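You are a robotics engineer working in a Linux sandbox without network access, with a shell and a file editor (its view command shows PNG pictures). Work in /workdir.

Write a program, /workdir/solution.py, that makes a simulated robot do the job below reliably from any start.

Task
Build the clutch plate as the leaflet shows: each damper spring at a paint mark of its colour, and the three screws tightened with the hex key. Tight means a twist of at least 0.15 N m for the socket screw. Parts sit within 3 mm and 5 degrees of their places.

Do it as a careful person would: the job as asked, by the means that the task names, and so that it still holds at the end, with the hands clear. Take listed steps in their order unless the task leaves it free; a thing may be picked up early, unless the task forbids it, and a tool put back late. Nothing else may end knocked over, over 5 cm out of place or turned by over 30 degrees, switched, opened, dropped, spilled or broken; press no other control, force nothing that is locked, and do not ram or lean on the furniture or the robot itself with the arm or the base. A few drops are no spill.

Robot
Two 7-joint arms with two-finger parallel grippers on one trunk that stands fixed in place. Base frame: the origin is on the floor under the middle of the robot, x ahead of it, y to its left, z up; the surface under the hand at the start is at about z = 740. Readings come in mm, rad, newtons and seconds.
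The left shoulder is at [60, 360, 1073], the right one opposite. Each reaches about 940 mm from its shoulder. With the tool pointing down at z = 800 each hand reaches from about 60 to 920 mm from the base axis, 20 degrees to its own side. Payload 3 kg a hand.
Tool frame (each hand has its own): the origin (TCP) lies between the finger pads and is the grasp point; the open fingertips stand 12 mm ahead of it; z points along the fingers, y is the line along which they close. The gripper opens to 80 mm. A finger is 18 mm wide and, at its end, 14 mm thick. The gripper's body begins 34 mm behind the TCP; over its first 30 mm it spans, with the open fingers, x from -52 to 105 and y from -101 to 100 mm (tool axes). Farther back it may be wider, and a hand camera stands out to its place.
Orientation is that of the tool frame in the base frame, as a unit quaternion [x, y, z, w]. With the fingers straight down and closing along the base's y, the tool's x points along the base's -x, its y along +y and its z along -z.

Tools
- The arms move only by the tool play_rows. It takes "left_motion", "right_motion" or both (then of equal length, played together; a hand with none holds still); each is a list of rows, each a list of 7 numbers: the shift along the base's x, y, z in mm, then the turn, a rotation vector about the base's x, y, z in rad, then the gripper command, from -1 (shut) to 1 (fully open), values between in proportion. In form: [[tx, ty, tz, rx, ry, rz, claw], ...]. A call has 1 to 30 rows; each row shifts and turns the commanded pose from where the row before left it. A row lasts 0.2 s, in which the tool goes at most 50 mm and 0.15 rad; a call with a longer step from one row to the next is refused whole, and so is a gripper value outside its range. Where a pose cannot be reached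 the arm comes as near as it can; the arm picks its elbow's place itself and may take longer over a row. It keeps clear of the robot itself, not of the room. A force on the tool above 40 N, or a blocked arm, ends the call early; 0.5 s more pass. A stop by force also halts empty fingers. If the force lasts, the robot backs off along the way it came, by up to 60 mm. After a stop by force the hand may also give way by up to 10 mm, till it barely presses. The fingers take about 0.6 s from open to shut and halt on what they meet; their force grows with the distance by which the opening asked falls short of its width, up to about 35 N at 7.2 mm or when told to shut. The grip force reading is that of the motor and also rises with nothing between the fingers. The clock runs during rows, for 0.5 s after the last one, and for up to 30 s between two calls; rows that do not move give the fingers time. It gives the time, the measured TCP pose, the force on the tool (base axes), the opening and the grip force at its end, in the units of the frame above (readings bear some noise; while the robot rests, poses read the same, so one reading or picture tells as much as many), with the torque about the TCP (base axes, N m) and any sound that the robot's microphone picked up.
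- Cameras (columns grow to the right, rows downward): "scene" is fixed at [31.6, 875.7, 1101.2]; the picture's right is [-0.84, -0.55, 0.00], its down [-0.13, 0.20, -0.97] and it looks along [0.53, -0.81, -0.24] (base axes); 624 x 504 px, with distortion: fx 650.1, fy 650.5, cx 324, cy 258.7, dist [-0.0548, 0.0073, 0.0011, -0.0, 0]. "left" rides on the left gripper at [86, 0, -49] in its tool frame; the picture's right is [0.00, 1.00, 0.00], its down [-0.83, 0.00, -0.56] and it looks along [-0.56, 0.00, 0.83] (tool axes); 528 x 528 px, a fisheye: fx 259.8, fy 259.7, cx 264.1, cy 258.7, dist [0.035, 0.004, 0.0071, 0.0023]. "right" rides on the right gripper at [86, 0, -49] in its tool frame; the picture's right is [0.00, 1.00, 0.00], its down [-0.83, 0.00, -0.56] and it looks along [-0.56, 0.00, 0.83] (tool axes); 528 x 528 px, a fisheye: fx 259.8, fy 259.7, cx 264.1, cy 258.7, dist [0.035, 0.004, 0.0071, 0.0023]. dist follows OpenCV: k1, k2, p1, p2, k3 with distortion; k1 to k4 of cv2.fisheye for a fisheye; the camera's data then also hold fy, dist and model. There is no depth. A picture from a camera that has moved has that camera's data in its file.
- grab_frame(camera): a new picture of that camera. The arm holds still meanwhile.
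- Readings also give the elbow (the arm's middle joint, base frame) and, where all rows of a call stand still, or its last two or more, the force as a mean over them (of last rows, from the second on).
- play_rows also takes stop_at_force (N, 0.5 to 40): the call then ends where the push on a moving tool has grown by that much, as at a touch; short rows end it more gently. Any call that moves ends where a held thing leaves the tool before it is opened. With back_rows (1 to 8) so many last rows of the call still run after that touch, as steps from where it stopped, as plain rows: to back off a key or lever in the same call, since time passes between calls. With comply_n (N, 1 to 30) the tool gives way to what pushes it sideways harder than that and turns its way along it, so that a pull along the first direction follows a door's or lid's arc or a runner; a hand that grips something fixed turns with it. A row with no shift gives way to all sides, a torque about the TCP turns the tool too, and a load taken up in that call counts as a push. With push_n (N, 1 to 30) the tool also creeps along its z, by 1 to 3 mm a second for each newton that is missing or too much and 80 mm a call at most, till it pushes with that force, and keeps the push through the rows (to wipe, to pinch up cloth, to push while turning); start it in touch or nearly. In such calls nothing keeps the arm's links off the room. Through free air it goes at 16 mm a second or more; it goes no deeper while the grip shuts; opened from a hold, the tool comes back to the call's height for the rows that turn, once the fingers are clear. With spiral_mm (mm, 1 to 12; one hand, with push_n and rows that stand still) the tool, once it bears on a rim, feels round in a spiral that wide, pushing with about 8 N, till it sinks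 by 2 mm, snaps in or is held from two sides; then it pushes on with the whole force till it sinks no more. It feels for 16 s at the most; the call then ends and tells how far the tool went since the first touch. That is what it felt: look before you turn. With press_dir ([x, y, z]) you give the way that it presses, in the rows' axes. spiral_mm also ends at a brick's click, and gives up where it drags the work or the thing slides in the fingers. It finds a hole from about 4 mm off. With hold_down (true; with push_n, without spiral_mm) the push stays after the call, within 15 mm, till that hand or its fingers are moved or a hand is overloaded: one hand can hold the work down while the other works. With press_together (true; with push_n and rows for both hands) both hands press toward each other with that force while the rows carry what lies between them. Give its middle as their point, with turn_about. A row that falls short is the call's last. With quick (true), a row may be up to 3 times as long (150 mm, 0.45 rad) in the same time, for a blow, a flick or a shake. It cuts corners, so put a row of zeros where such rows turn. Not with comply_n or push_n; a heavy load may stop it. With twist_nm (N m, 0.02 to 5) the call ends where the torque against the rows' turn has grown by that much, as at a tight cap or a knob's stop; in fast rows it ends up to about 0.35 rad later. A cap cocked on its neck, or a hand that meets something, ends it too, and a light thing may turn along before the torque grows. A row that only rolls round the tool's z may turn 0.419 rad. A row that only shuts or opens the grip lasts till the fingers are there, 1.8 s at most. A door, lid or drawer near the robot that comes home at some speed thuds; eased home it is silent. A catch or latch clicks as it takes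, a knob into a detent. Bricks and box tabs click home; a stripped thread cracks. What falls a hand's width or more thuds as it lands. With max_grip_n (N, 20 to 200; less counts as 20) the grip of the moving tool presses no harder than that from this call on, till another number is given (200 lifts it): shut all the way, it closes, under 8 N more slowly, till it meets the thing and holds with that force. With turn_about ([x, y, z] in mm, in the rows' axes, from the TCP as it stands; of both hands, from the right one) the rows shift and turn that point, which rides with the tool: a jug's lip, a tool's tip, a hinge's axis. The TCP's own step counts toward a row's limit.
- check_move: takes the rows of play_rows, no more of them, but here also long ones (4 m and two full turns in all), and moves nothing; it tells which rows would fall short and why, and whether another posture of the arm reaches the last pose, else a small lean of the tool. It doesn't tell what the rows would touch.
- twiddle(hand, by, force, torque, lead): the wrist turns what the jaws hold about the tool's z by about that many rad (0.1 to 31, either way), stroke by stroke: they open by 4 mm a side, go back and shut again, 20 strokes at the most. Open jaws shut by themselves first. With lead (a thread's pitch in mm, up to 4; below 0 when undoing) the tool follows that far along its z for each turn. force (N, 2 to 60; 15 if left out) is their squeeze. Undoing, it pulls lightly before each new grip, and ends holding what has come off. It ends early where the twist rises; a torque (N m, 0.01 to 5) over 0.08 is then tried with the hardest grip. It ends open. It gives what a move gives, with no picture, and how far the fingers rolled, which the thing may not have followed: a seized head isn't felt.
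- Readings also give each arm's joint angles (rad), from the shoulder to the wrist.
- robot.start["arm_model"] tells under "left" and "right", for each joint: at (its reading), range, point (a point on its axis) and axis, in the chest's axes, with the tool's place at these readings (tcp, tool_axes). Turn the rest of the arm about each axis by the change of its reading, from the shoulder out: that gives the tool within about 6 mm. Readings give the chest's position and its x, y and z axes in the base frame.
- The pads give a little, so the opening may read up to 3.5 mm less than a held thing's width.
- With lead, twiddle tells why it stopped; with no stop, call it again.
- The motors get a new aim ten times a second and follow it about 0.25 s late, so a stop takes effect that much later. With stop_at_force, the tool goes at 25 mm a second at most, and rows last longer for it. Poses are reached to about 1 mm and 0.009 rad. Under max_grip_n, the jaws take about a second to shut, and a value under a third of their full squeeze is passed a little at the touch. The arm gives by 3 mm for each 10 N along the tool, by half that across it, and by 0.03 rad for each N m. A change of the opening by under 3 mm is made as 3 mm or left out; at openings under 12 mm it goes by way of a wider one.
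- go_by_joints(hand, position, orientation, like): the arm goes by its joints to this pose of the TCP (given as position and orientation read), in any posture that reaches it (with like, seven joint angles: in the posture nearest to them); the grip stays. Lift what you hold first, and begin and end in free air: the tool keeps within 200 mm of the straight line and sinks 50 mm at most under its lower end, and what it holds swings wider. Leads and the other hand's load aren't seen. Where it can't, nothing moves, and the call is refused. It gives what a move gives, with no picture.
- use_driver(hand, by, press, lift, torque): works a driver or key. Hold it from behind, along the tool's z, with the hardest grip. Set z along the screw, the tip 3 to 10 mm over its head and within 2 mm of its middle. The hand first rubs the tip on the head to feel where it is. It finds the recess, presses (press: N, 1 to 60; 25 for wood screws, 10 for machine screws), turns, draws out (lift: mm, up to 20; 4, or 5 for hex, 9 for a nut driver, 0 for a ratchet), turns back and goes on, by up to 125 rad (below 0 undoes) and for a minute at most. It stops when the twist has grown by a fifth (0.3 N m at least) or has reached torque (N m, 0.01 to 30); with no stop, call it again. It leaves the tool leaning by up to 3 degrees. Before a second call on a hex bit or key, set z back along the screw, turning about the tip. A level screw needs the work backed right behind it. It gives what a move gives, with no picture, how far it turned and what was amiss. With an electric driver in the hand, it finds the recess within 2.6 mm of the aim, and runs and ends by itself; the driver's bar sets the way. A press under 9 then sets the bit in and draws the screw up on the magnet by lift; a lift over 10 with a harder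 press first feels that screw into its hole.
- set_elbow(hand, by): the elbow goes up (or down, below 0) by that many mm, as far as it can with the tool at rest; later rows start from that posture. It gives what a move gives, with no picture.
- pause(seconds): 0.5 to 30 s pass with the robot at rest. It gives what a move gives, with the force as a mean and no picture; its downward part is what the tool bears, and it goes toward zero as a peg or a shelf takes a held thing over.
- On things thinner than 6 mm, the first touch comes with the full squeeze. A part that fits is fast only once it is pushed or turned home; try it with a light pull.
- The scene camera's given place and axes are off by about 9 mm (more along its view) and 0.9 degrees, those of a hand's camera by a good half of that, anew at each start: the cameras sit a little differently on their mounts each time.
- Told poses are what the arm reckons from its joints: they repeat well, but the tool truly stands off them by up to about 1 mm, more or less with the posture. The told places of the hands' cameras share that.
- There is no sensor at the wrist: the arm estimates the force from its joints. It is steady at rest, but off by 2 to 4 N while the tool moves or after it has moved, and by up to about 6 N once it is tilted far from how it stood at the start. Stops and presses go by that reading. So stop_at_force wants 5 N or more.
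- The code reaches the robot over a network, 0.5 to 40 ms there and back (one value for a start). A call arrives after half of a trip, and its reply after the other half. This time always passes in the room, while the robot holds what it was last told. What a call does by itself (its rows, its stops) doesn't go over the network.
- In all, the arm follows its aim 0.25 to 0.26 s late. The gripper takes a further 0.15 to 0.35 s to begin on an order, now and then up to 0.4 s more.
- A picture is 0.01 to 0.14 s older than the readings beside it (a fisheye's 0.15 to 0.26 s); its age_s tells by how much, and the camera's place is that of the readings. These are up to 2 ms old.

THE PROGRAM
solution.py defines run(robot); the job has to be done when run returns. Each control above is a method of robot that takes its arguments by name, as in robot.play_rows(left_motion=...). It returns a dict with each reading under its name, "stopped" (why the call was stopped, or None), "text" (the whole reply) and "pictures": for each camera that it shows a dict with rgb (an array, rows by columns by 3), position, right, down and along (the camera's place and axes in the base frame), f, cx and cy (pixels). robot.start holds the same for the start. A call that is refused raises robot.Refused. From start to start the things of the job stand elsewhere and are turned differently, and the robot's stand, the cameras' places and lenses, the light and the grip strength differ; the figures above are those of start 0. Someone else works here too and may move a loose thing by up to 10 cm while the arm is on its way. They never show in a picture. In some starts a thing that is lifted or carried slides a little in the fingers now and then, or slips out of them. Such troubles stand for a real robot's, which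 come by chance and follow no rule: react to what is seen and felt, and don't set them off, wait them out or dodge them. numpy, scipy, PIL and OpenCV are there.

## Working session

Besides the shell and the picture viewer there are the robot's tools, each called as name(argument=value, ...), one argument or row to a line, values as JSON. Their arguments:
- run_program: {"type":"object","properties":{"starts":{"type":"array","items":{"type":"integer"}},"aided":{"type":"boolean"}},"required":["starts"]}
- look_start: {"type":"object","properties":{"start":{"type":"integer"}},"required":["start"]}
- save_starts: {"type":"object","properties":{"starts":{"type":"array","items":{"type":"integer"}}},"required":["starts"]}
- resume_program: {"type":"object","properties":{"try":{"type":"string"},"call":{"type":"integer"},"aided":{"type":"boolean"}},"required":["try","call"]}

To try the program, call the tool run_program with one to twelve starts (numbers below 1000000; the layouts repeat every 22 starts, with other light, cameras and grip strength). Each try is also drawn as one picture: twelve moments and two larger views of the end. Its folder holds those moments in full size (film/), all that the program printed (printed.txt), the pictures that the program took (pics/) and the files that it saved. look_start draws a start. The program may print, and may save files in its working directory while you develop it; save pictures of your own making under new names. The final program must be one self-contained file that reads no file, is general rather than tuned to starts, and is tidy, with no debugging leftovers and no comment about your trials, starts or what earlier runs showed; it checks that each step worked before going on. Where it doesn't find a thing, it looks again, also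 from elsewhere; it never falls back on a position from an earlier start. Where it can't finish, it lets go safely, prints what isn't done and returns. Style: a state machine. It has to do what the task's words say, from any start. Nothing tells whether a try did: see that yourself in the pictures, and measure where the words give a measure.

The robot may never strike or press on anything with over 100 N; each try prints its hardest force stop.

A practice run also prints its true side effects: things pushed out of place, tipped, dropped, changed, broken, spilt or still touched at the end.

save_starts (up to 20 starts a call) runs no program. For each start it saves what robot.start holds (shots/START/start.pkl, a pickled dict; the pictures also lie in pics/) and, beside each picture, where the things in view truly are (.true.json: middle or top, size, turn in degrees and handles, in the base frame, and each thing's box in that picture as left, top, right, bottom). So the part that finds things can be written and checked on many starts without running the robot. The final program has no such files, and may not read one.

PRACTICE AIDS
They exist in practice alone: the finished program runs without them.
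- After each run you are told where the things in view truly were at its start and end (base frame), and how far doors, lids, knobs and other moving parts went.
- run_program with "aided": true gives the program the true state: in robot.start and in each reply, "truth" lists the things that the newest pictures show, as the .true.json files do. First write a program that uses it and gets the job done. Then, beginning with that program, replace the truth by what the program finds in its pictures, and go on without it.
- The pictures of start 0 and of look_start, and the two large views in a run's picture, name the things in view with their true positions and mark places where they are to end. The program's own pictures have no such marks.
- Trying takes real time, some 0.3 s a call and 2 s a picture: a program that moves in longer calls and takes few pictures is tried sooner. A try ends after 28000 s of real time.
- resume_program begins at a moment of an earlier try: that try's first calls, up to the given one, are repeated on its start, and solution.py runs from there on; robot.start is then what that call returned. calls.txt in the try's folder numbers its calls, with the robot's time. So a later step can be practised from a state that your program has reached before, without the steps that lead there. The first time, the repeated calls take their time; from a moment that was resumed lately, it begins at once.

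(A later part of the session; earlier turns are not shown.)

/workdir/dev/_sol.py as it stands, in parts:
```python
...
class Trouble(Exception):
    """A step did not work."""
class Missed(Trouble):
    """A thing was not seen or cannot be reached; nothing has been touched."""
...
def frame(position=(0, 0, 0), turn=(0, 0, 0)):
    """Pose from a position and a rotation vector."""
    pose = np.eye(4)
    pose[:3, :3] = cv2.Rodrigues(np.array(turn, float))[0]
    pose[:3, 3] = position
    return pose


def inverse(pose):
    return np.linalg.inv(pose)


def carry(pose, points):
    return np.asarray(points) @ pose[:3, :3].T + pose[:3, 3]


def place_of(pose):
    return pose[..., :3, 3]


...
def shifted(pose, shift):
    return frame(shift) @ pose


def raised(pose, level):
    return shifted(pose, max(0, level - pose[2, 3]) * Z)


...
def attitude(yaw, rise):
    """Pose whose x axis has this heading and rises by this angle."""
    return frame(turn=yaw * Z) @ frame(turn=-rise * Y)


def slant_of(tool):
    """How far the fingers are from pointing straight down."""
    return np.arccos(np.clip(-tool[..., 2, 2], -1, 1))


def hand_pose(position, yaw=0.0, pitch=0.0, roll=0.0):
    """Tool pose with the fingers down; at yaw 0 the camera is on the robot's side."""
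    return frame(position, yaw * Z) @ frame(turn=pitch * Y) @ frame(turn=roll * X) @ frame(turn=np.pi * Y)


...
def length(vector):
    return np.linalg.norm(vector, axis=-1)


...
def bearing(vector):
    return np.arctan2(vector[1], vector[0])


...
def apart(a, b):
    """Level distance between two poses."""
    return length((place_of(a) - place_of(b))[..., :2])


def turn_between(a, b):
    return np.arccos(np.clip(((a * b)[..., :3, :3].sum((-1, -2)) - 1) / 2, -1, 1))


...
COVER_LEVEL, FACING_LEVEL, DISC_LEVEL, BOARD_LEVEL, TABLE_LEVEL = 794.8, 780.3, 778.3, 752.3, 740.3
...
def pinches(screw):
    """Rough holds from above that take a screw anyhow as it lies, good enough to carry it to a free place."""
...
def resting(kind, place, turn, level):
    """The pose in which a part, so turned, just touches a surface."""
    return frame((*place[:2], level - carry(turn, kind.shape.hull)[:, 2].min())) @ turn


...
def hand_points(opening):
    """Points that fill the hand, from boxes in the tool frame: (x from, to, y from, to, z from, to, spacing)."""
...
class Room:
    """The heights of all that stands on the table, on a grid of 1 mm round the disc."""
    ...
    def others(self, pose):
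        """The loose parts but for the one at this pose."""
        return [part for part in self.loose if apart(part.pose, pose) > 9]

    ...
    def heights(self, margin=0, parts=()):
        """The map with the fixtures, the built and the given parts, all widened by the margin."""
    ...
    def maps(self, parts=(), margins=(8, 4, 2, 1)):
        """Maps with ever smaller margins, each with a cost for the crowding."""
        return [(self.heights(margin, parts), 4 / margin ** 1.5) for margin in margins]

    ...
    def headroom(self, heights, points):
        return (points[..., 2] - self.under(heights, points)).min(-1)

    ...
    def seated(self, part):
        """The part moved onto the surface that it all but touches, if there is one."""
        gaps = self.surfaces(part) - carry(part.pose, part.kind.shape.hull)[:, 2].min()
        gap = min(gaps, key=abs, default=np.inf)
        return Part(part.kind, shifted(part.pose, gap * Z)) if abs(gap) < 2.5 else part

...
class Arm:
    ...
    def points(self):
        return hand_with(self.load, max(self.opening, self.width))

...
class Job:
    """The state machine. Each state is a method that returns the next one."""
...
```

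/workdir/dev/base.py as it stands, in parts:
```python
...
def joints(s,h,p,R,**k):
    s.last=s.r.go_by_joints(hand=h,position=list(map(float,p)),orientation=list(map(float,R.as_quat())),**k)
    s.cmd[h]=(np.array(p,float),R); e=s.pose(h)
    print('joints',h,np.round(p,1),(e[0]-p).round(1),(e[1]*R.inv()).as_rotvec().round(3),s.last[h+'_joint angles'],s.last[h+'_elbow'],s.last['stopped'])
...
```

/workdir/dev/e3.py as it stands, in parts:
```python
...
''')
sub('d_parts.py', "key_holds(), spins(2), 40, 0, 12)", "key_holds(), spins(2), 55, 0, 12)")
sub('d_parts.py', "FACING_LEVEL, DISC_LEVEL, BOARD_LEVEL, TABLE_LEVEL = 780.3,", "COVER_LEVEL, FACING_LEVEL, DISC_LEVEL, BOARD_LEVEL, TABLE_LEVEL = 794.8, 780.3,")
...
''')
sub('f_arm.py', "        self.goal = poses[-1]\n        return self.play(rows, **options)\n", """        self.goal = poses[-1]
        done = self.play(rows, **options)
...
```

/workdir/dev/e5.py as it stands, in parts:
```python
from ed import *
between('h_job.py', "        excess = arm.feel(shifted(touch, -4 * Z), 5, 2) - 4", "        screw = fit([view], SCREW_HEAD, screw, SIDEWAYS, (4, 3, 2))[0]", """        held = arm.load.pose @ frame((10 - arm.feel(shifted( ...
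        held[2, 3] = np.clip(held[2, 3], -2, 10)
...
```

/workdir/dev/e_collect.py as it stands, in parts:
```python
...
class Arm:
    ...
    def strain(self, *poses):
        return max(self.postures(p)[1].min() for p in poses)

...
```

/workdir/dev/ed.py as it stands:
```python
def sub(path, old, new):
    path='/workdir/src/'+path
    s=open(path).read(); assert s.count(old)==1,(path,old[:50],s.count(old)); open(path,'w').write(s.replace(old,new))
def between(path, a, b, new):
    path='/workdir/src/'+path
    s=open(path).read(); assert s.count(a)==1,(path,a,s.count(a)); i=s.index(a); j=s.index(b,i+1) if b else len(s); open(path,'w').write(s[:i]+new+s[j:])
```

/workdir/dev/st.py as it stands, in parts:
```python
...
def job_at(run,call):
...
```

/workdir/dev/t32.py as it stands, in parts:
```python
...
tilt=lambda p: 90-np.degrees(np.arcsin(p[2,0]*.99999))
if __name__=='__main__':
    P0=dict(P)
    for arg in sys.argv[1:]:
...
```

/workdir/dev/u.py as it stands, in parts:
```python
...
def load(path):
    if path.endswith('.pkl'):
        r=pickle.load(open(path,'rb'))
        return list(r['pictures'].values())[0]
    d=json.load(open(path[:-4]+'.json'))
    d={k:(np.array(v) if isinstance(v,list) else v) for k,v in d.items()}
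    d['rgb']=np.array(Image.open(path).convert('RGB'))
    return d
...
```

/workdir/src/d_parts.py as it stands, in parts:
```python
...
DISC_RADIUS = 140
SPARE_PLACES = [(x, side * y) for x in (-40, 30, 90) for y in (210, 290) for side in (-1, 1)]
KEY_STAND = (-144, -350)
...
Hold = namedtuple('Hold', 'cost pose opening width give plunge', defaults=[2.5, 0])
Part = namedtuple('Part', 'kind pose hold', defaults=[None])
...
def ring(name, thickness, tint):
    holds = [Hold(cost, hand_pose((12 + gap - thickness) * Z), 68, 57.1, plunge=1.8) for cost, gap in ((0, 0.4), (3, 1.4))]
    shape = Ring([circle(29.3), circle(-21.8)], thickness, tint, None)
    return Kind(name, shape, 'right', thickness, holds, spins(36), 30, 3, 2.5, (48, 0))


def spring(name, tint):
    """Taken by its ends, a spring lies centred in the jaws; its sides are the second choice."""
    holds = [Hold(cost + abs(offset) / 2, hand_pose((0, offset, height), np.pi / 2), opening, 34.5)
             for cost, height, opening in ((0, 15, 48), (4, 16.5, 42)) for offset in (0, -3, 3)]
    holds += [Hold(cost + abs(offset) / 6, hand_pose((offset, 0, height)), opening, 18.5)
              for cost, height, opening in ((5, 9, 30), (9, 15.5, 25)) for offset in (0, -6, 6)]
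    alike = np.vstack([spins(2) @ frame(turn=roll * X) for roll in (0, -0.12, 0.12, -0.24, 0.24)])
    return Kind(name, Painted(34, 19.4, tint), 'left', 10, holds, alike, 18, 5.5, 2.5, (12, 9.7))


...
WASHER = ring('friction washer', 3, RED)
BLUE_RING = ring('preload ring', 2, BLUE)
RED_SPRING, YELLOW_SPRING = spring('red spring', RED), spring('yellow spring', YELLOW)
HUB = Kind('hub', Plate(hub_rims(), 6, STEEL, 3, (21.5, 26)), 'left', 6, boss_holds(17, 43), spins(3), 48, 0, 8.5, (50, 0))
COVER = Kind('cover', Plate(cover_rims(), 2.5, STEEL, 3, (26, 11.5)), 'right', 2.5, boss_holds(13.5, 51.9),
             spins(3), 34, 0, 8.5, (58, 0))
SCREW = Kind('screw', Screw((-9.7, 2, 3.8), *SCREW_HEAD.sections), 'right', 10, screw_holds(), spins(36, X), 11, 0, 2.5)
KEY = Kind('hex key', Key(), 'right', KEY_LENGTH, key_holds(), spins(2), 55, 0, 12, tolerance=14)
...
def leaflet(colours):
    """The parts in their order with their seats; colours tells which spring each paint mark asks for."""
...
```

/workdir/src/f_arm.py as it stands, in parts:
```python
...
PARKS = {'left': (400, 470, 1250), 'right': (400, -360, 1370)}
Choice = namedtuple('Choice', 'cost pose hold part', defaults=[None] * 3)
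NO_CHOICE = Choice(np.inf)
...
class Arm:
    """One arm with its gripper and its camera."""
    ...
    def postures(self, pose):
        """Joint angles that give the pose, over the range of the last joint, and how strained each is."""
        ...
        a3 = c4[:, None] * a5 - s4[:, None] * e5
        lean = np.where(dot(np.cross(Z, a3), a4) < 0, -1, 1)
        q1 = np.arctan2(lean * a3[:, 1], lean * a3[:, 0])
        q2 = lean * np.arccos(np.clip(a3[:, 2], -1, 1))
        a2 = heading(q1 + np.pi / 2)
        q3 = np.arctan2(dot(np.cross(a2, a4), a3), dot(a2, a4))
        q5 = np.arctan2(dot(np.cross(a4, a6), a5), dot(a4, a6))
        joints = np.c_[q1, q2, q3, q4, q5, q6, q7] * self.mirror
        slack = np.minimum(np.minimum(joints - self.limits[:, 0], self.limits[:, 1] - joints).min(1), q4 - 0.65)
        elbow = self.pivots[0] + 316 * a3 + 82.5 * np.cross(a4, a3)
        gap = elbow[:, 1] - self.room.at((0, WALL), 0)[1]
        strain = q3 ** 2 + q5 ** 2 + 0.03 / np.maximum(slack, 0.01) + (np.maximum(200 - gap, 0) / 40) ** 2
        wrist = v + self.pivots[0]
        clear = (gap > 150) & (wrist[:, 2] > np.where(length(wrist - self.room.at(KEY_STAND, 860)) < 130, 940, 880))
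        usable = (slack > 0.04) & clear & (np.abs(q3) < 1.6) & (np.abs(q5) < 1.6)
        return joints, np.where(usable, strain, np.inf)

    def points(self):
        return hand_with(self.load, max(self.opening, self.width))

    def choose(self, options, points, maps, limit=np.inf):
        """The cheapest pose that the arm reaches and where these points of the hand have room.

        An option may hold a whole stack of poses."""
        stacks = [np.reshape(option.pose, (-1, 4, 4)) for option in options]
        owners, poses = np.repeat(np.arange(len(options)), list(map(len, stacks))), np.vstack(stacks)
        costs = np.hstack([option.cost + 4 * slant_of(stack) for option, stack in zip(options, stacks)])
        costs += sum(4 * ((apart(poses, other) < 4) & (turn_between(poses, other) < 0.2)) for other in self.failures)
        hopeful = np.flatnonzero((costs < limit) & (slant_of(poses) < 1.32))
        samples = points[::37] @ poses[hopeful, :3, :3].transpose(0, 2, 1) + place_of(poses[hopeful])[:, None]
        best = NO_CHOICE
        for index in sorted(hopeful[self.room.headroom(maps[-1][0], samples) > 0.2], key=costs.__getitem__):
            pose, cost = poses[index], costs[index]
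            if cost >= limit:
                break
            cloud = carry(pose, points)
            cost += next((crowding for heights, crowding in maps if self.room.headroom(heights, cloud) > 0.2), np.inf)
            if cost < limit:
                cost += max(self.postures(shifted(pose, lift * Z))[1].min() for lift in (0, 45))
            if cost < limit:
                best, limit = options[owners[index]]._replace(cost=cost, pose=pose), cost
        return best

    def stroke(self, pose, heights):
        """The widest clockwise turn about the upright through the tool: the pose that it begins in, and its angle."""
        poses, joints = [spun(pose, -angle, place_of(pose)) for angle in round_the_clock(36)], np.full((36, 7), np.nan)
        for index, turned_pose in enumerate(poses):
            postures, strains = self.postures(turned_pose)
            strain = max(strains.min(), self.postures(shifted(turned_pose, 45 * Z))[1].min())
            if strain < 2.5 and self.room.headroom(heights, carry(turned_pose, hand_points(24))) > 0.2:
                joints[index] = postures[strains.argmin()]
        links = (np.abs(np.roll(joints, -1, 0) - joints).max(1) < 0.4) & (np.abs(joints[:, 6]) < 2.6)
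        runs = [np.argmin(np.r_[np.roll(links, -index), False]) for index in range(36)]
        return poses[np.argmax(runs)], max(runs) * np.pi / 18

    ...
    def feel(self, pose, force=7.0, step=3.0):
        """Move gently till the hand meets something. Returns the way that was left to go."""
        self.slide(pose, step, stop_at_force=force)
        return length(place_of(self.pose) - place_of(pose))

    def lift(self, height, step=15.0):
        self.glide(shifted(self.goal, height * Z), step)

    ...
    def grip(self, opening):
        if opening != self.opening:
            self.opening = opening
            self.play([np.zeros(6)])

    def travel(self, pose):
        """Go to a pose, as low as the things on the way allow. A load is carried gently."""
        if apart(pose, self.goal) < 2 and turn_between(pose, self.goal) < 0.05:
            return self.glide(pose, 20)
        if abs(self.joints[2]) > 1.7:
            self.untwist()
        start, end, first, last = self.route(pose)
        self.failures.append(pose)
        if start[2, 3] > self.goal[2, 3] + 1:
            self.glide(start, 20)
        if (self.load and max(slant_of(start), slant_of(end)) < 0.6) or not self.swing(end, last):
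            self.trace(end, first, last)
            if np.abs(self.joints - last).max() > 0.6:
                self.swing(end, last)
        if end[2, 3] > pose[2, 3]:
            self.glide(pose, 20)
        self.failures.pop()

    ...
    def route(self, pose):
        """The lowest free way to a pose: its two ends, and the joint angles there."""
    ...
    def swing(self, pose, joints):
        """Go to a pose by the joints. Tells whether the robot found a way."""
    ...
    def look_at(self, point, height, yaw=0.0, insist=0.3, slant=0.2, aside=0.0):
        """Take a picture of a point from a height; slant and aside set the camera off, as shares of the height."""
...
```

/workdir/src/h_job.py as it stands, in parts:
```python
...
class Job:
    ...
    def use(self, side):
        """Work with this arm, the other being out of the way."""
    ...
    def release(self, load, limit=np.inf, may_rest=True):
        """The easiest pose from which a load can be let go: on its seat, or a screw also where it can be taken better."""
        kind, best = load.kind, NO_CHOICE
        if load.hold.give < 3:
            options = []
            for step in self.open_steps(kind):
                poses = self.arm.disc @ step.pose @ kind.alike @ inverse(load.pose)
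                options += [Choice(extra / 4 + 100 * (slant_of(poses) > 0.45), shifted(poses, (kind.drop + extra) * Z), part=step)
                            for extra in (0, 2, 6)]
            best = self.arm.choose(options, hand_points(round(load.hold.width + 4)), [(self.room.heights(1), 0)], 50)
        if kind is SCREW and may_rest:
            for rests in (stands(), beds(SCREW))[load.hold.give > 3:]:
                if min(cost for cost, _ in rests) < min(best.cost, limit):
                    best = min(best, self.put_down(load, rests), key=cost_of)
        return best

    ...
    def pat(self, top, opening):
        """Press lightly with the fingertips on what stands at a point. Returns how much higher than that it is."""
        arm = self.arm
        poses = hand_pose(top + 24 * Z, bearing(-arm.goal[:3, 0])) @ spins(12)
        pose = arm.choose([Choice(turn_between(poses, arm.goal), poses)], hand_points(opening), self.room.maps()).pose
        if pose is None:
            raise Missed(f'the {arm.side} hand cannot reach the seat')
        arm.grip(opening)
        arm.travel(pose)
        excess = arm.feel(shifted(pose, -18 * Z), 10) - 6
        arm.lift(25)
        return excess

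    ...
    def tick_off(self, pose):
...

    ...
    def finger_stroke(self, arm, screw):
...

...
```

View /workdir/v/a.png

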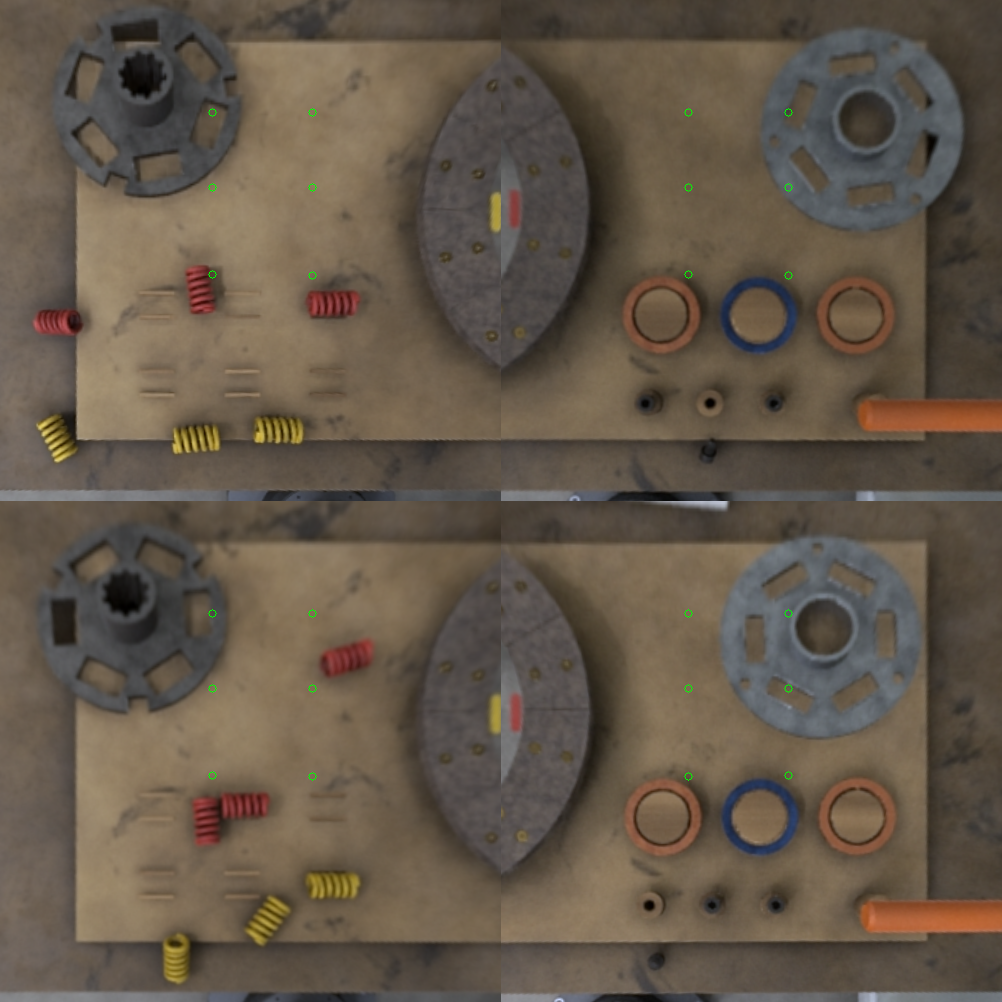

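```bash
cd /workdir; cp -r src dev/src_v5; cd dev; cat > e1.py <<'E'
from ed import *
sub('d_parts.py',"for x in (-40, 30, 90)","for x in (-18, 35, 90)")
sub('d_parts.py',"""    holds = [Hold(cost, hand_pose((12 + gap - thickness) * Z), 68, 57.1, plunge=1.8) for cost, gap in ((0, 0.4), (3, 1.4))]
""","""    holds = [Hold(cost + 8 * abs(pitch), hand_pose((gap - thickness) * Z, 0, pitch) @ frame(-12 * Z), 68, 57.1, plunge=1.8)
             for cost, gap in ((0, 0.4), (3, 1.4)) for pitch in (0, 0.1, -0.1, 0.2, -0.2)]
""")
sub('d_parts.py',"for offset in (0, -3, 3)]","for offset in (0, -3, 3, -6, 6, -8, 8)]")
sub('d_parts.py',"18, 5.5, 2.5, (12, 9.7))","18, 5.5, 2.5, (0, 9.7))")
sub('f_arm.py',"""        usable = (slack > 0.04) & clear & (np.abs(q3) < 1.6) & (np.abs(q5) < 1.6)
        return joints, np.where(usable, strain, np.inf)
""","""        natural = (np.abs(a4[:, 2]) < 0.05) & (np.abs(q3) < 1.2) & (np.abs(q5) < 1.6) & (joints[:, 6] > -3.45)
        return joints, np.where((slack > 0.08) & clear & natural, strain, np.inf)
""")
sub('f_arm.py',"""Joint angles that give the pose, over the range of the last joint, and how strained each is.\"\"\"""","""Joint angles that give the pose, over the range of the last joint, and how strained each is.

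        Only postures with the elbow on top count: those are the ones that the arm keeps by itself.\"\"\"""")
sub('f_arm.py',"0.03 / np.maximum(slack, 0.01)","0.12 / np.maximum(slack, 0.01)")
sub('f_arm.py',"""        if (self.load and max(slant_of(start), slant_of(end)) < 0.6) or not self.swing(end, last):
""","""        gently = self.load and max(slant_of(start), slant_of(end)) < 0.6 and last[1] > 0.2
        if gently or not self.swing(end, last):
""")
sub('f_arm.py',"""Go to a pose, as low as the things on the way allow. A load is carried gently.""","""Go to a pose, as low as the things on the way allow.

        A load is carried in slow rows, unless the arm folds up: rows would then swing the elbow out.""")
sub('h_job.py',"for extra in (0, 2, 6)]","for extra in (0, 2, 6, 8, 11)]")
between('h_job.py',"        poses = hand_pose(top + 24 * Z","        return excess","""        poses = np.array([hand_pose(top, yaw, pitch) @ frame((9 * np.sign(pitch), 0, -12))
                          for yaw in round_the_clock(12) for pitch in (0, 0.2, -0.2, 0.4, -0.4)])
        options = [Choice(turn_between(poses, arm.goal) + 2 * (slant_of(poses) > 0.1), poses)]
        pose = arm.choose(options, hand_points(opening), self.room.maps()).pose
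        if pose is None:
            raise Missed(f'the {arm.side} hand cannot reach the seat')
        arm.grip(opening)
        arm.travel(shifted(pose, 12 * Z))
        excess = arm.feel(shifted(pose, -6 * Z), 10) - 6
        arm.lift(25)
""")
E
python3 e1.py; cat lib.py | head -20; cat > t65.py <<'E'
# offline walk through the whole job on the true start places
from st import *
import json,time,sys,lib
from multiprocessing import Pool
KIND={'splined hub':HUB,'damper cover':COVER,'friction washer':WASHER,'blue preload ring':BLUE_RING,'red damper spring':RED_SPRING,'yellow damper spring':YELLOW_SPRING,'socket screw':SCREW}
def truth(s):
    T={}
    for f in glob.glob(f'/workdir/shots/{s}/pics/*.true.json'):
        d=json.load(open(f)); d=d if isinstance(d,list) else d.get('things',d)
        for t in d: T[(t['name'],tuple(t['centre']))]=t
    return list(T.values())
def travel(a,p):
    if apart(p,a.goal)>=2 or turn_between(p,a.goal)>=.05:
        st,en,f,l=a.route(p); a.up=max(getattr(a,'up',0),en[2,3]-p[2,3] if a.load else 0)
    a.goal=a.pose=p; q,k=a.postures(p)
    if k.min()<np.inf: a.joints=q[k.argmin()]
def slide(a,p,*x,**k): a.goal=a.pose=p; return True
Arm.travel=travel; Arm.slide=slide; Arm.look=lambda a:None; Arm.play=lambda a,*x,**k:True
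def one(s):
    j=job_at('020_start80',135); T=truth(s)
    c=[t['centre'] for t in T if t['name']=='lined clutch disc'][0]; disc=frame((c[0]+.3,c[1],778.3))
    j.room=Room(disc); j.untightened=[]
    for a in j.arms.values(): a.room=j.room; a.disc=disc; a.load=None; a.failures=[]; a.width=30; a.opening=30; a.goal=hand_pose(PARKS[a.side]); q,k=a.postures(a.goal); a.joints=q[k.argmin()]
    for t in T:
        k=KIND.get(t['name']); p=np.array(t['centre']); y=np.radians(t['yaw'])
        if k is None: continue
        if k is SCREW: pose=frame(p+.3*Z)@attitude(y,np.radians(90-t['tilt']))
        elif isinstance(k.shape,Rod): pose=frame(p+.3*Z,y*Z)
        else: pose=frame((*p[:2],t['foot_top_z'][0]+.3+k.rest),y*Z)
        j.room.loose.append(Part(k,pose))
    j.todo=leaflet([RED_SPRING,YELLOW_SPRING]*3); out=f'{s} {place_of(disc)[:2].round()}'; t0=time.time()
    while j.todo[0].kind is not KEY:
        kind=j.todo[0].kind; what=''
        try:
            for side in sorted(j.arms,key=lambda x:x!=kind.side):
                a=j.use(side); parts=[p for p in j.room.loose if p.kind is kind]
                g=min(map(j.grasp,parts),key=cost_of)
                if g is not NO_CHOICE: break
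            else: raise Trouble(f'NO GRASP {[place_of(p.pose).round().tolist() for p in parts]}')
            what='look'; a.look_at(place_of(g.part.pose),150,bearing(-g.pose[:3,0]))
            if kind is SCREW: [a.look_at(place_of(g.part.pose),100,0,.6,.5,x) for x in(.7,-.7)]
            what='pick'; a.opening=g.hold.opening; a.travel(shifted(g.pose,32*Z)); j.room.loose=j.room.others(g.part.pose)
            a.load=Part(kind,inverse(g.hold.pose),g.hold); a.width=g.hold.width; a.opening=0; a.up=0
            r=j.release(a.load); what='place'; a.travel(shifted(r.pose,kind.entry*Z)); a.load=None
            out+=f" {kind.name[0]}{'' if side==kind.side else '*'}{g.cost:.0f}"
            if r.part is None: j.room.loose.append(Part(kind,j.room.seated(Part(kind,shifted(r.pose@inverse(g.hold.pose),-3*Z))).pose)); out+='>'; continue
            j.step=r.part; seat=disc@r.part.pose; what='pat'
            if kind.pat: j.pat(place_of(seat)+kind.pat[1]*Z,kind.pat[0]); a.look_at(place_of(seat),130,bearing(-a.goal[:3,0]))
            else:
                angles={x:j.finger_stroke(b,j.step.pose)[1] for x,b in j.arms.items()}; a=j.use(side if angles[side]>2.5 else max(angles,key=angles.get)); out+=f'({a.side[0]}{angles[a.side]:.1f})'
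                j.pat(place_of(seat)+6*Z,0); a.travel(shifted(j.finger_stroke(a,j.step.pose)[0],20*Z)); seat=shifted(seat,-6*Z)
            j.tick_off(seat)
        except Trouble as e:
            out+=f' !!{kind.name} {what} {e}'; j.todo.pop(0); a.load=None
        if len(out)>600: break
    return out+f' t{time.time()-t0:.0f}'
with Pool(2) as p:
    for r in p.imap(one,[int(x) for x in sys.argv[1:]] or range(22)): print(r,flush=True)
E
cd ..; dev/mk.sh; cd dev; time python3 t65.py
```

```text
import sys,pickle,glob,json,time
src=''.join(open(f).read() for f in sorted(glob.glob('/workdir/src/[a-z]_*.py')))
if open('/workdir/dev/_sol.py').read()!=src: open('/workdir/dev/_sol.py','w').write(src)
from _sol import *
import _sol as S
from u import save,tile,label,gam,up
np.set_printoptions(precision=2,suppress=True,linewidth=200)
def rec(path):
    r=pickle.load(open(f'/workdir/runs/{path}.pkl','rb')); h=list(r['pictures'])[0]; s=r['state']
    return r['pictures'][h],(frame(s[h+'_position'],Rotation.from_quat(s[h+'_orientation']).as_rotvec()) if h!='scene' else None),r
def overlay(view,sets,centre=None,half=100,f=3,g=0.7):
    if centre is None: x0=y0=0; im=view.rgb
    else:
        u,v=np.round(view.project(np.array(centre,float))).astype(int); x0,y0=u-half,v-half
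        im=np.pad(view.rgb,((300,300),(300,300),(0,0)))[y0+300:y0+300+2*half,x0+300:x0+300+2*half]
    im=gam(up(np.clip(im,0,255).astype(np.uint8),f),g)
    for pts,col in zip(sets,[(0,255,0),(255,0,255),(0,255,255),(255,255,255)]*9):
        for q in (view.project(pts)-[x0,y0]+0.5)*f-0.5:
            x,y=np.round(q).astype(int)
            if 0<=x<im.shape[1]-1 and 0<=y<im.shape[0]-1: im[y:y+2,x:x+2]=colmultiprocessing.pool.RemoteTraceback: 
"""
Traceback (most recent call last):
  File "/workdir/dev/t65.py", line 21, in one
    c=[t['centre'] for t in T if t['name']=='lined clutch disc'][0]; disc=frame((c[0]+.3,c[1],778.3))
      ~~~~~~~~~~~~~~~~~~~~~~~~~~~~~~~~~~~~~~~~~~~~~~~~~~~~~~~~~~^^^
IndexError: list index out of range
"""

The above exception was the direct cause of the following exception:

Traceback (most recent call last):
  File "/workdir/dev/t65.py", line 58, in <module>
    for r in p.imap(one,[int(x) for x in sys.argv[1:]] or range(22)): print(r,flush=True)
             ~~~~~~^^^^^^^^^^^^^^^^^^^^^^^^^^^^^^^^^^^^^^^^^^^^^^^^^
IndexError: list index out of range

real	0m1.182s
user	0m0.834s
sys	0m0.111s
```

```bash
cd /workdir/dev; python3 - <<'E'
s=open('t65.py').read()
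s=s.replace("c=[t['centre'] for t in T if t['name']=='lined clutch disc'][0];","c=[C for L,C in CS if s%22 in L][0];")
s=s.replace("def truth(s):","CS=[((0,5,17),(547,70)),((1,13),(447,-80)),((2,),(747,-30)),((3,4,7,12),(497,70)),((6,),(697,-80)),((8,15),(497,20)),((9,10),(497,-80)),((11,18),(597,20)),((14,20,21),(547,-30)),((16,19),(547,20))]\ndef truth(s):")
s=s.replace("g=min(map(j.grasp,parts),key=cost_of)","g=min(map(j.grasp,parts),key=cost_of,default=NO_CHOICE)")
open('t65.py','w').write(s)
E
ls ../shots/0/pics ../shots/5/pics; time timeout 570 python3 t65.py
```

```text
../shots/0/pics:
000_left.json
000_left.png
000_left.true.json
000_right.json
000_right.png
000_right.true.json
000_scene.json
000_scene.png
000_scene.true.json

../shots/5/pics:
000_left.json
000_left.png
000_left.true.json
000_right.json
000_right.png
000_right.true.json
000_scene.json
000_scene.png
000_scene.true.json
real	9m30.018s
user	0m0.644s
sys	0m0.100s
```

```bash
cd /workdir/dev; pkill -f t65.py; python3 - <<'E'
s=open('t65.py').read()
s=s.replace("while j.todo[0].kind is not KEY:","while j.todo[0].kind is not KEY and out.count('>')<6:")
open('t65.py','w').write(s)
E
time timeout 300 python3 t65.py 0 1
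```

```text
0 [547.  70.] f1 h0 r1 r1 r1 y1 y1 y1 !!friction washer pick the right arm has no free way p1 c0 s1(r4.5) s29> s25> s24> s22> s15> s1(r4.5) s*29> t30
1 [447. -80.] f2 h1 r1 r5 r1 y1 y2 y*1 f6 p4 c1 s7(r4.4) s11(r4.5) s*23> s12> s1(r4.5) t52
real	0m52.856s
user	1m20.853s
sys	0m1.435s
```

```bash
cd /workdir/dev; python3 - <<'E'
s=open('t65.py').read()
s=s.replace("j.room.loose.append(Part(kind,j.room.seated(Part(kind,shifted(r.pose@inverse(g.hold.pose),-3*Z))).pose)); out+='>'; continue",
"p=r.pose@inverse(g.hold.pose); j.room.loose.append(j.room.seated(Part(kind,shifted(p,-3*Z))) if p[2,3]>780 else Part(kind,resting(kind,place_of(p),attitude(bearing(p[:3,0]),.27),BOARD_LEVEL))); out+='>'; continue")
s=s.replace("out+=f' !!{kind.name} {what} {e}'","out+=f' !!{kind.name} {what} {e} {place_of(g.pose) if g.pose is not None else 0} {np.degrees([bearing(-g.pose[:3,0]),slant_of(g.pose)]).round() if g.pose is not None else 0}'; pickle.dump((a.goal,a.joints,g.pose),open('/tmp/fail.pkl','wb'))")
s=s.replace("with Pool(2) as p:","if __name__=='__main__':\n  with Pool(2) as p:")
open('t65.py','w').write(s)
E
cat > t66.py <<'E'
from t65 import *
np.set_printoptions(precision=2,suppress=True)
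old=Arm.route
def route(self,pose):
    try: return old(self,pose)
    except Missed:
        print(place_of(self.goal),bearing(-self.goal[:3,0]),self.joints,place_of(pose),bearing(-pose[:3,0]),slant_of(pose))
        H=self.room.heights(18,self.room.loose)
        for level in range(780,1100,40):
            (starts, early), (ends, late) = (self.postures(raised(each, level)) for each in (self.goal, pose))
            print(level,early.min().round(1),late.min().round(1),starts[early.argmin()],ends[late.argmin()],self.room.headroom(H,carry(raised(pose,level),self.points())).round())
        raise
Arm.route=route
print(one(int(sys.argv[1])))
E
timeout 300 python3 t66.py 0
```

```text
[ 477.   -321.22  867.26] -1.3962634015954638 [ 0.32  0.03 -0.22  2.67  0.02  0.44  1.48] [ 473.92 -269.23  804.64] -2.443460952792061 0.09999999999999945
780 0.4 0.6 [ 0.32  0.03 -0.22  2.67  0.02  0.44  1.48] [ 0.    0.26  0.19  2.57 -0.24  0.41 -3.42] -29.0
820 0.4 0.7 [ 0.32  0.03 -0.22  2.67  0.02  0.44  1.48] [-0.01  0.21  0.21  2.58 -0.21  0.45 -3.45] -14.0
860 0.4 inf [ 0.32  0.03 -0.22  2.67  0.02  0.44  1.48] [ 0.97  0.11 -0.72  2.59  0.06  0.55 -3.65] 26.0
900 0.4 inf [-0.04 -0.06  0.13  2.66  0.02  0.54  1.48] [-1.07 -0.08  1.31  2.59  0.05  0.67 -3.65] 66.0
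940 0.3 inf [-0.09 -0.17  0.18  2.64  0.05  0.67  1.45] [-0.37 -0.14  0.6   2.56  0.05  0.78 -3.65] 106.0
980 0.3 inf [-0.04 -0.26  0.14  2.61  0.05  0.79  1.45] [-0.15 -0.21  0.38  2.53  0.04  0.9  -3.65] 146.0
1020 0.3 inf [-0.03 -0.33  0.12  2.56  0.05  0.91  1.45] [-0.06 -0.27  0.29  2.48  0.03  1.01 -3.65] 186.0
1060 0.3 inf [-0.02 -0.38  0.1   2.5   0.05  1.02  1.45] [-0.01 -0.32  0.23  2.42  0.03  1.12 -3.65] 226.0
0 [547.  70.] f1 h0 r1 r1 r1 y1 y1 y1 !!friction washer pick the right arm has no free way [ 473.92 -269.23  772.64] [-140.    6.] p1 c0 s1(r4.5) s29> s13> s1(r4.5) s*29> s29> s13> s1(r4.5) t25
```

```bash
cd /workdir/dev; cat > e2.py <<'E'
from ed import *
sub('f_arm.py',"""        slack = np.minimum(np.minimum(joints - self.limits[:, 0], self.limits[:, 1] - joints).min(1), q4 - 0.65)
""","""        slack = np.c_[joints - self.limits[:, 0], self.limits[:, 1] - joints, q4 - 0.65, joints[:, 6] + 3.5].min(1)
""")
sub('f_arm.py'," & (np.abs(q5) < 1.6) & (joints[:, 6] > -3.45)"," & (np.abs(q5) < 1.6)")
sub('f_arm.py',"""                cost += max(self.postures(shifted(pose, lift * Z))[1].min() for lift in (0, 45))
""","""                low, higher, highest = (self.postures(shifted(pose, lift * Z))[1].min() for lift in (0, 45, 140))
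                cost += max(low, higher, min(highest, 3))
""")
E
python3 e2.py; (timeout 570 python3 t65.py > t65.out 2>&1; cat t65.out)
```

```text
0 [547.  70.] f1 h0 r1 r1 r1 y1 y1 y1 f5 p1 c0 s1(r4.5) s29> s13> s1(r4.5) s*29> s29> s13> s1(r4.5) t41
1 [447. -80.] f2 h1 r1 r5 r1 y1 y2 y*1 f6 p5 c1 s7(r4.4) s11(r4.5) s*23> s12> s1(r4.5) t50
2 [747. -30.] f1 h1 r0 r2 r5 y1 y1 y2 f5 p1 c1 s1(r4.4) s1(r4.5) s23> s13> s2(l4.5) t34
3 [497.  70.] f1 h1 r1 r1 r1 y2 y2 y4 f5 p1 c0 s1(r4.4) s*29> s12> s1(r4.4) s*29> s13> s1(r4.4) t57
4 [497.  70.] f1 h1 r1 r1 r1 y1 y1 y2 f5 p1 c0 s1(r4.4) s14> s1(r4.4) !!screw pick the right arm has no free way [ 326.74 -205.28  766.93] [160.   9.] t20
5 [547.  70.] f1 h0 r1 r1 r1 y1 y1 y1 f5 p1 c0 s6(r4.5) s22> s13> s1(r4.5) s25> s13> s1(r4.5) t41
6 [697. -80.] f1 h1 r1 r1 r2 y1 y1 y2 f5 p1 c1 s1(r4.4) s4(r4.4) s16> s1(r4.4) t21
7 [497.  70.] f1 h0 r1 r1 r1 y2 y4 y*1 f5 p1 c0 s1(r4.4) s26> s13> s1(r4.4) s*26> s*12> s1(r4.4) t48
8 [497.  20.] f1 h1 r1 r1 r1 y2 y2 y3 f5 p1 c1 s2(r4.5) s4(r4.5) s30> s12> s1(r4.5) t30
9 [497. -80.] f1 h0 r1 r1 r1 y1 y1 y2 f5 p1 c1 s4(r4.5) s29> s12> s1(r4.5) s*21> s12> s1(r4.5) t56
10 [497. -80.] f1 h0 r1 r1 r1 y1 y1 y1 f5 p1 c1 s5(r4.5) s28> s12> s1(r4.5) s*30> s12> s1(r4.5) t58
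11 [597.  20.] f1 h0 r1 r1 r1 y1 y1 y1 f5 p1 c0 s4(r4.4) s23> s13> s1(r4.4) s*37> s13> s1(r4.4) t52
12 [497.  70.] f1 h1 r1 r1 r3 y2 y2 y2 f5 p1 c0 s1(r4.4) s1(r4.4) !!screw  NO GRASP [[312.0, -213.0, 750.0]] 0 0 t14
13 [447. -80.] f2 h1 r1 r1 r1 y1 y2 y3 f6 p5 c1 s11(r4.4) s*14> s1(r4.5) s*27> s13> s1(r4.5) t53
14 [547. -30.] f1 h0 r1 r1 r9 y1 y1 y1 f5 p1 c0 s1(r4.4) s1(r4.4) s*28> s12> s1(r4.4) t32
15 [497.  20.] f1 h1 r1 r1 r1 y1 y1 y2 f5 p1 c1 s2(r4.5) s4(r4.5) s*29> s13> s1(r4.5) t23
16 [547.  20.] f1 h0 r1 r1 r1 y1 y2 y6 f5 p1 c0 s1(r4.5) s14> s1(r4.5) s26> s13> s1(r4.5) t53
17 [547.  70.] f1 h0 r0 r1 r1 y1 y1 y1 f5 p1 c0 s1(r4.5) s4(r4.5) s23> s13> s1(r4.5) t34
18 [597.  20.] f1 h0 r1 r1 r1 y1 y1 y1 f5 p1 c0 s1(r4.4) s4(r4.4) s16> s1(r4.4) t31
19 [547.  20.] f1 h0 r1 r1 r1 y2 y2 y2 f5 p1 c0 s1(r4.5) s4(r4.5) s27> s13> s1(r4.5) t41
20 [547. -30.] f1 h0 r1 r1 r1 y1 y1 y3 f5 p1 c0 s1(r4.4) s4(r4.4) s*29> s13> s1(r4.4) t36
21 [547. -30.] f1 h0 r1 r1 r1 y1 y1 y3 f5 p1 c0 s1(r4.4) s4(r4.4) s30> s13> s1(r4.4) t30
```

```bash
cd /workdir/dev; cat > t67.py <<'E'
from t65 import *
np.set_printoptions(precision=2,suppress=True)
old=Job.grasp
def grasp(j,part):
    r=old(j,part)
    if r is NO_CHOICE and part.kind is SCREW and len(j.todo)==2:
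        print(j.arm.side,place_of(part.pose),part.pose[:3,0]); maps=j.room.maps(j.room.others(part.pose)); n=0
        for h in pinches(part.pose):
            p=part.pose@h.pose
            if j.room.headroom(maps[-1][0],carry(p,hand_points(28)))>0.2:
                s=[j.arm.postures(shifted(p,l*Z)) for l in (0,45)]; q=s[1][0]; 
                k=np.nanargmin(q[:,2]**2+q[:,4]**2) if np.isfinite(q[:,2]).any() else 0
                if n%3==0 and n<45: print(' ',round(h.cost,1),np.degrees([bearing(-p[:3,0])]).round(),p[:3,2],[round(x[1].min(),1) for x in s],q[k])
                n+=1
        print(n)
    return r
Job.grasp=grasp
print(one(int(sys.argv[1])))
E
timeout 300 python3 t67.py 12; python3 t66.py 4
```

```text
right [ 312.  -213.   750.3] [-0. -0. -1.]
  4.0 [0.] [ 0.3   0.   -0.96] [np.float64(inf), np.float64(inf)] [-2.52  3.    0.01  2.7  -0.23 -2.29 -2.7 ]
  4.0 [-0.] [ 0.43 -0.   -0.9 ] [np.float64(inf), np.float64(inf)] [-2.42  2.92  0.04  2.78 -0.33 -2.18 -2.7 ]
  8.4 [-0.] [ 0.43 -0.   -0.9 ] [np.float64(inf), np.float64(inf)] [-2.35  2.91  0.09  2.79 -0.33 -2.18 -2.67]
  6.5 [10.] [ 0.15  0.03 -0.99] [np.float64(inf), np.float64(inf)] [-2.61  3.05 -0.03  2.62 -0.09 -2.39 -2.82]
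  5.7 [10.] [ 0.43  0.08 -0.9 ] [np.float64(inf), np.float64(inf)] [-2.43  2.89  0.06  2.82 -0.23 -2.15 -2.82]
  11.3 [20.] [ 0.41  0.15 -0.9 ] [np.float64(inf), np.float64(inf)] [-2.51  2.86  0.03  2.85 -0.12 -2.13 -2.97]
  6.3 [170.] [ 0.29 -0.05 -0.96] [np.float64(inf), np.float64(inf)] [-2.44  3.01  0.05  2.67 -0.29 -2.32  0.6 ]
  8.4 [170.] [ 0.43 -0.08 -0.9 ] [np.float64(inf), np.float64(inf)] [-2.31  2.94  0.1   2.75 -0.42 -2.22  0.6 ]
  2.2 [180.] [ 0.15 -0.   -0.99] [np.float64(inf), np.float64(inf)] [-2.56  3.07  0.01  2.6  -0.12 -2.39  0.48]
  2.7 [180.] [ 0.3  -0.   -0.96] [np.float64(inf), np.float64(inf)] [-2.46  3.01  0.07  2.69 -0.22 -2.29  0.45]
  8.9 [180.] [ 0.3  -0.   -0.96] [np.float64(inf), np.float64(inf)] [-2.5   2.99  0.01  2.71 -0.23 -2.3   0.45]
  5.7 [180.] [ 0.43 -0.   -0.9 ] [np.float64(inf), np.float64(inf)] [-2.4   2.92  0.05  2.78 -0.33 -2.18  0.45]
  4.2 [-170.] [ 0.15  0.03 -0.99] [np.float64(inf), np.float64(inf)] [-2.54  3.05  0.04  2.62 -0.08 -2.39  0.33]
  8.9 [-170.] [ 0.29  0.05 -0.96] [np.float64(inf), np.float64(inf)] [-2.54  2.98 -0.    2.73 -0.16 -2.28  0.3 ]
  11.3 [-170.] [ 0.43  0.08 -0.9 ] [np.float64(inf), np.float64(inf)] [-2.41  2.88  0.07  2.83 -0.23 -2.15  0.33]
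51
left [ 312.  -213.   750.3] [-0. -0. -1.]
  4.0 [0.] [ 0.3   0.   -0.96] [np.float64(0.7), np.float64(0.6)] [-1.96 -2.22 -0.15  1.02 -0.17 -1.84 -1.92]
  4.0 [-0.] [ 0.43 -0.   -0.9 ] [np.float64(inf), np.float64(1.5)] [-1.97 -2.26 -0.23  1.09 -0.27 -1.84 -1.9 ]
  8.4 [-0.] [ 0.43 -0.   -0.9 ] [np.float64(inf), np.float64(1.4)] [-1.95 -2.27 -0.22  1.11 -0.28 -1.84 -1.9 ]
  6.5 [10.] [ 0.15  0.03 -0.99] [np.float64(0.3), np.float64(0.3)] [-1.95 -2.11 -0.05  0.81 -0.1  -1.82 -1.77]
  5.7 [10.] [ 0.43  0.08 -0.9 ] [np.float64(inf), np.float64(inf)] [-1.95 -2.17 -0.25  0.9  -0.25 -1.83 -1.7 ]
  11.3 [20.] [ 0.41  0.15 -0.9 ] [np.float64(inf), np.float64(inf)] [ 1.59  0.7  -0.36  1.88 -0.36  0.67  1.95]
  6.3 [170.] [ 0.29 -0.05 -0.96] [np.float64(0.5), np.float64(0.4)] [-1.96 -2.28 -0.12  1.14 -0.18 -1.85  1.03]
  8.4 [170.] [ 0.43 -0.08 -0.9 ] [np.float64(1.1), np.float64(0.9)] [-1.97 -2.35 -0.2   1.26 -0.28 -1.84  1.05]
  2.2 [180.] [ 0.15 -0.   -0.99] [np.float64(0.2), np.float64(0.2)] [-1.98 -2.15 -0.1   0.89 -0.06 -1.83  1.2 ]
  2.7 [180.] [ 0.3  -0.   -0.96] [np.float64(0.5), np.float64(0.4)] [-1.95 -2.21 -0.12  1.01 -0.2  -1.84  1.2 ]
  8.9 [180.] [ 0.3  -0.   -0.96] [np.float64(0.4), np.float64(0.4)] [-1.96 -2.23 -0.16  1.03 -0.17 -1.85  1.23]
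  5.7 [180.] [ 0.43 -0.   -0.9 ] [np.float64(0.9), np.float64(0.8)] [-1.97 -2.27 -0.24  1.1  -0.26 -1.84  1.25]
  4.2 [-170.] [ 0.15  0.03 -0.99] [np.float64(0.2), np.float64(0.2)] [-1.96 -2.1  -0.08  0.81 -0.08 -1.82  1.38]
  8.9 [-170.] [ 0.29  0.05 -0.96] [np.float64(0.4), np.float64(0.3)] [-1.94 -2.15 -0.13  0.88 -0.19 -1.83  1.4 ]
  11.3 [-170.] [ 0.43  0.08 -0.9 ] [np.float64(0.7), np.float64(0.6)] [-1.94 -2.17 -0.25  0.91 -0.25 -1.83  1.45]
51
12 [497.  70.] f1 h1 r1 r1 r3 y2 y2 y2 f5 p1 c0 s1(r4.4) s1(r4.4) !!screw  NO GRASP [[312.0, -213.0, 750.0]] 0 0 t15
[ 386.72 -184.43  817.82] -0.5235987755982983 [ 0.59  0.19 -0.03  2.57 -0.26  0.75  1.3 ] [ 326.74 -205.28  798.93] 2.792526803190927 0.1500000000000003
780 0.3 2.5 [ 0.59  0.19 -0.03  2.57 -0.26  0.75  1.3 ] [ 0.43  0.12 -0.11  2.89 -1.31  0.08 -1.17] -33.0
820 0.3 inf [ 0.58  0.19 -0.03  2.57 -0.27  0.76  1.3 ] [  nan   nan   nan  2.77   nan   nan -3.65] -12.0
860 0.3 inf [ 0.52  0.07  0.04  2.57 -0.25  0.87  1.28] [  nan   nan   nan  2.79   nan   nan -3.65] 28.0
900 0.4 inf [ 0.79 -0.03 -0.22  2.56 -0.23  0.98  1.25] [  nan   nan   nan  2.79   nan   nan -3.65] 68.0
940 0.3 inf [ 0.62 -0.12 -0.05  2.54 -0.21  1.09  1.23] [  nan   nan   nan  2.77   nan   nan -3.65] 108.0
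980 0.3 inf [ 0.58 -0.2  -0.    2.5  -0.19  1.2   1.2 ] [  nan   nan   nan  2.74   nan   nan -3.65] 148.0
1020 0.3 inf [ 0.43 -0.26  0.15  2.45 -0.15  1.31  1.15] [  nan   nan   nan  2.69   nan   nan -3.65] 188.0
1060 0.3 inf [ 0.41 -0.31  0.16  2.39 -0.14  1.41  1.13] [-2.   -2.51  0.2   2.63  1.32 -3.41 -3.65] 228.0
4 [497.  70.] f1 h1 r1 r1 r1 y1 y1 y2 f5 p1 c0 s1(r4.4) s14> s1(r4.4) !!screw pick the right arm has no free way [ 326.74 -205.28  766.93] [160.   9.] t26
```

```bash
cd /workdir/dev; cat > e3.py <<'E'
from ed import *
sub('f_arm.py',"""                low, higher, highest = (self.postures(shifted(pose, lift * Z))[1].min() for lift in (0, 45, 140))
                cost += max(low, higher, min(highest, 3))
""","""                cost += self.strain(pose)
""")
sub('f_arm.py',"""    def points(self):""","""    def strain(self, pose):
        \"\"\"How hard it is to reach a pose and to rise from it. Near the shoulder the hand must be able to rise far.\"\"\"
        near = length(place_of(pose) - self.pivots[0]) < 600
        return max(self.postures(shifted(pose, lift * Z))[1].min() for lift in (0, 45, 140)[:2 + near])

    def points(self):""")
sub('f_arm.py',"""            strain = max(strains.min(), self.postures(shifted(turned_pose, 45 * Z))[1].min())
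            if strain < 2.5 and""","""            if self.strain(turned_pose) < 2.5 and""")
E
python3 e3.py; cat > t67.py <<'E'
from t65 import *
np.set_printoptions(precision=2,suppress=True)
old=Job.release
def release(j,load,limit=np.inf,may_rest=True):
    r=old(j,load,limit,may_rest)
    if load.kind is SCREW and len(j.todo)==2: print(j.arm.side,load.hold.cost,load.hold.give,place_of(load.pose),load.pose[:3,0],limit,may_rest,r.cost)
    return r
Job.release=release
print(one(int(sys.argv[1])))
E
timeout 300 python3 t67.py 12; python3 t66.py 4
```

```text
left 2.245833333333333 9.5 [ 3.7  -0.    5.81] [-0.15  0.    0.99] inf True inf
12 [497.  70.] f1 h1 r1 r1 r3 y2 y2 y2 f5 p1 c0 s1(r4.4) s1(r4.4) !!screw  NO GRASP [[312.0, -213.0, 750.0]] 0 0 t14
4 [497.  70.] f1 h1 r1 r1 r1 y1 y1 y2 f5 p1 c0 s1(r4.4) s14> s1(r4.4) s*20> s1(r4.4) t27
```

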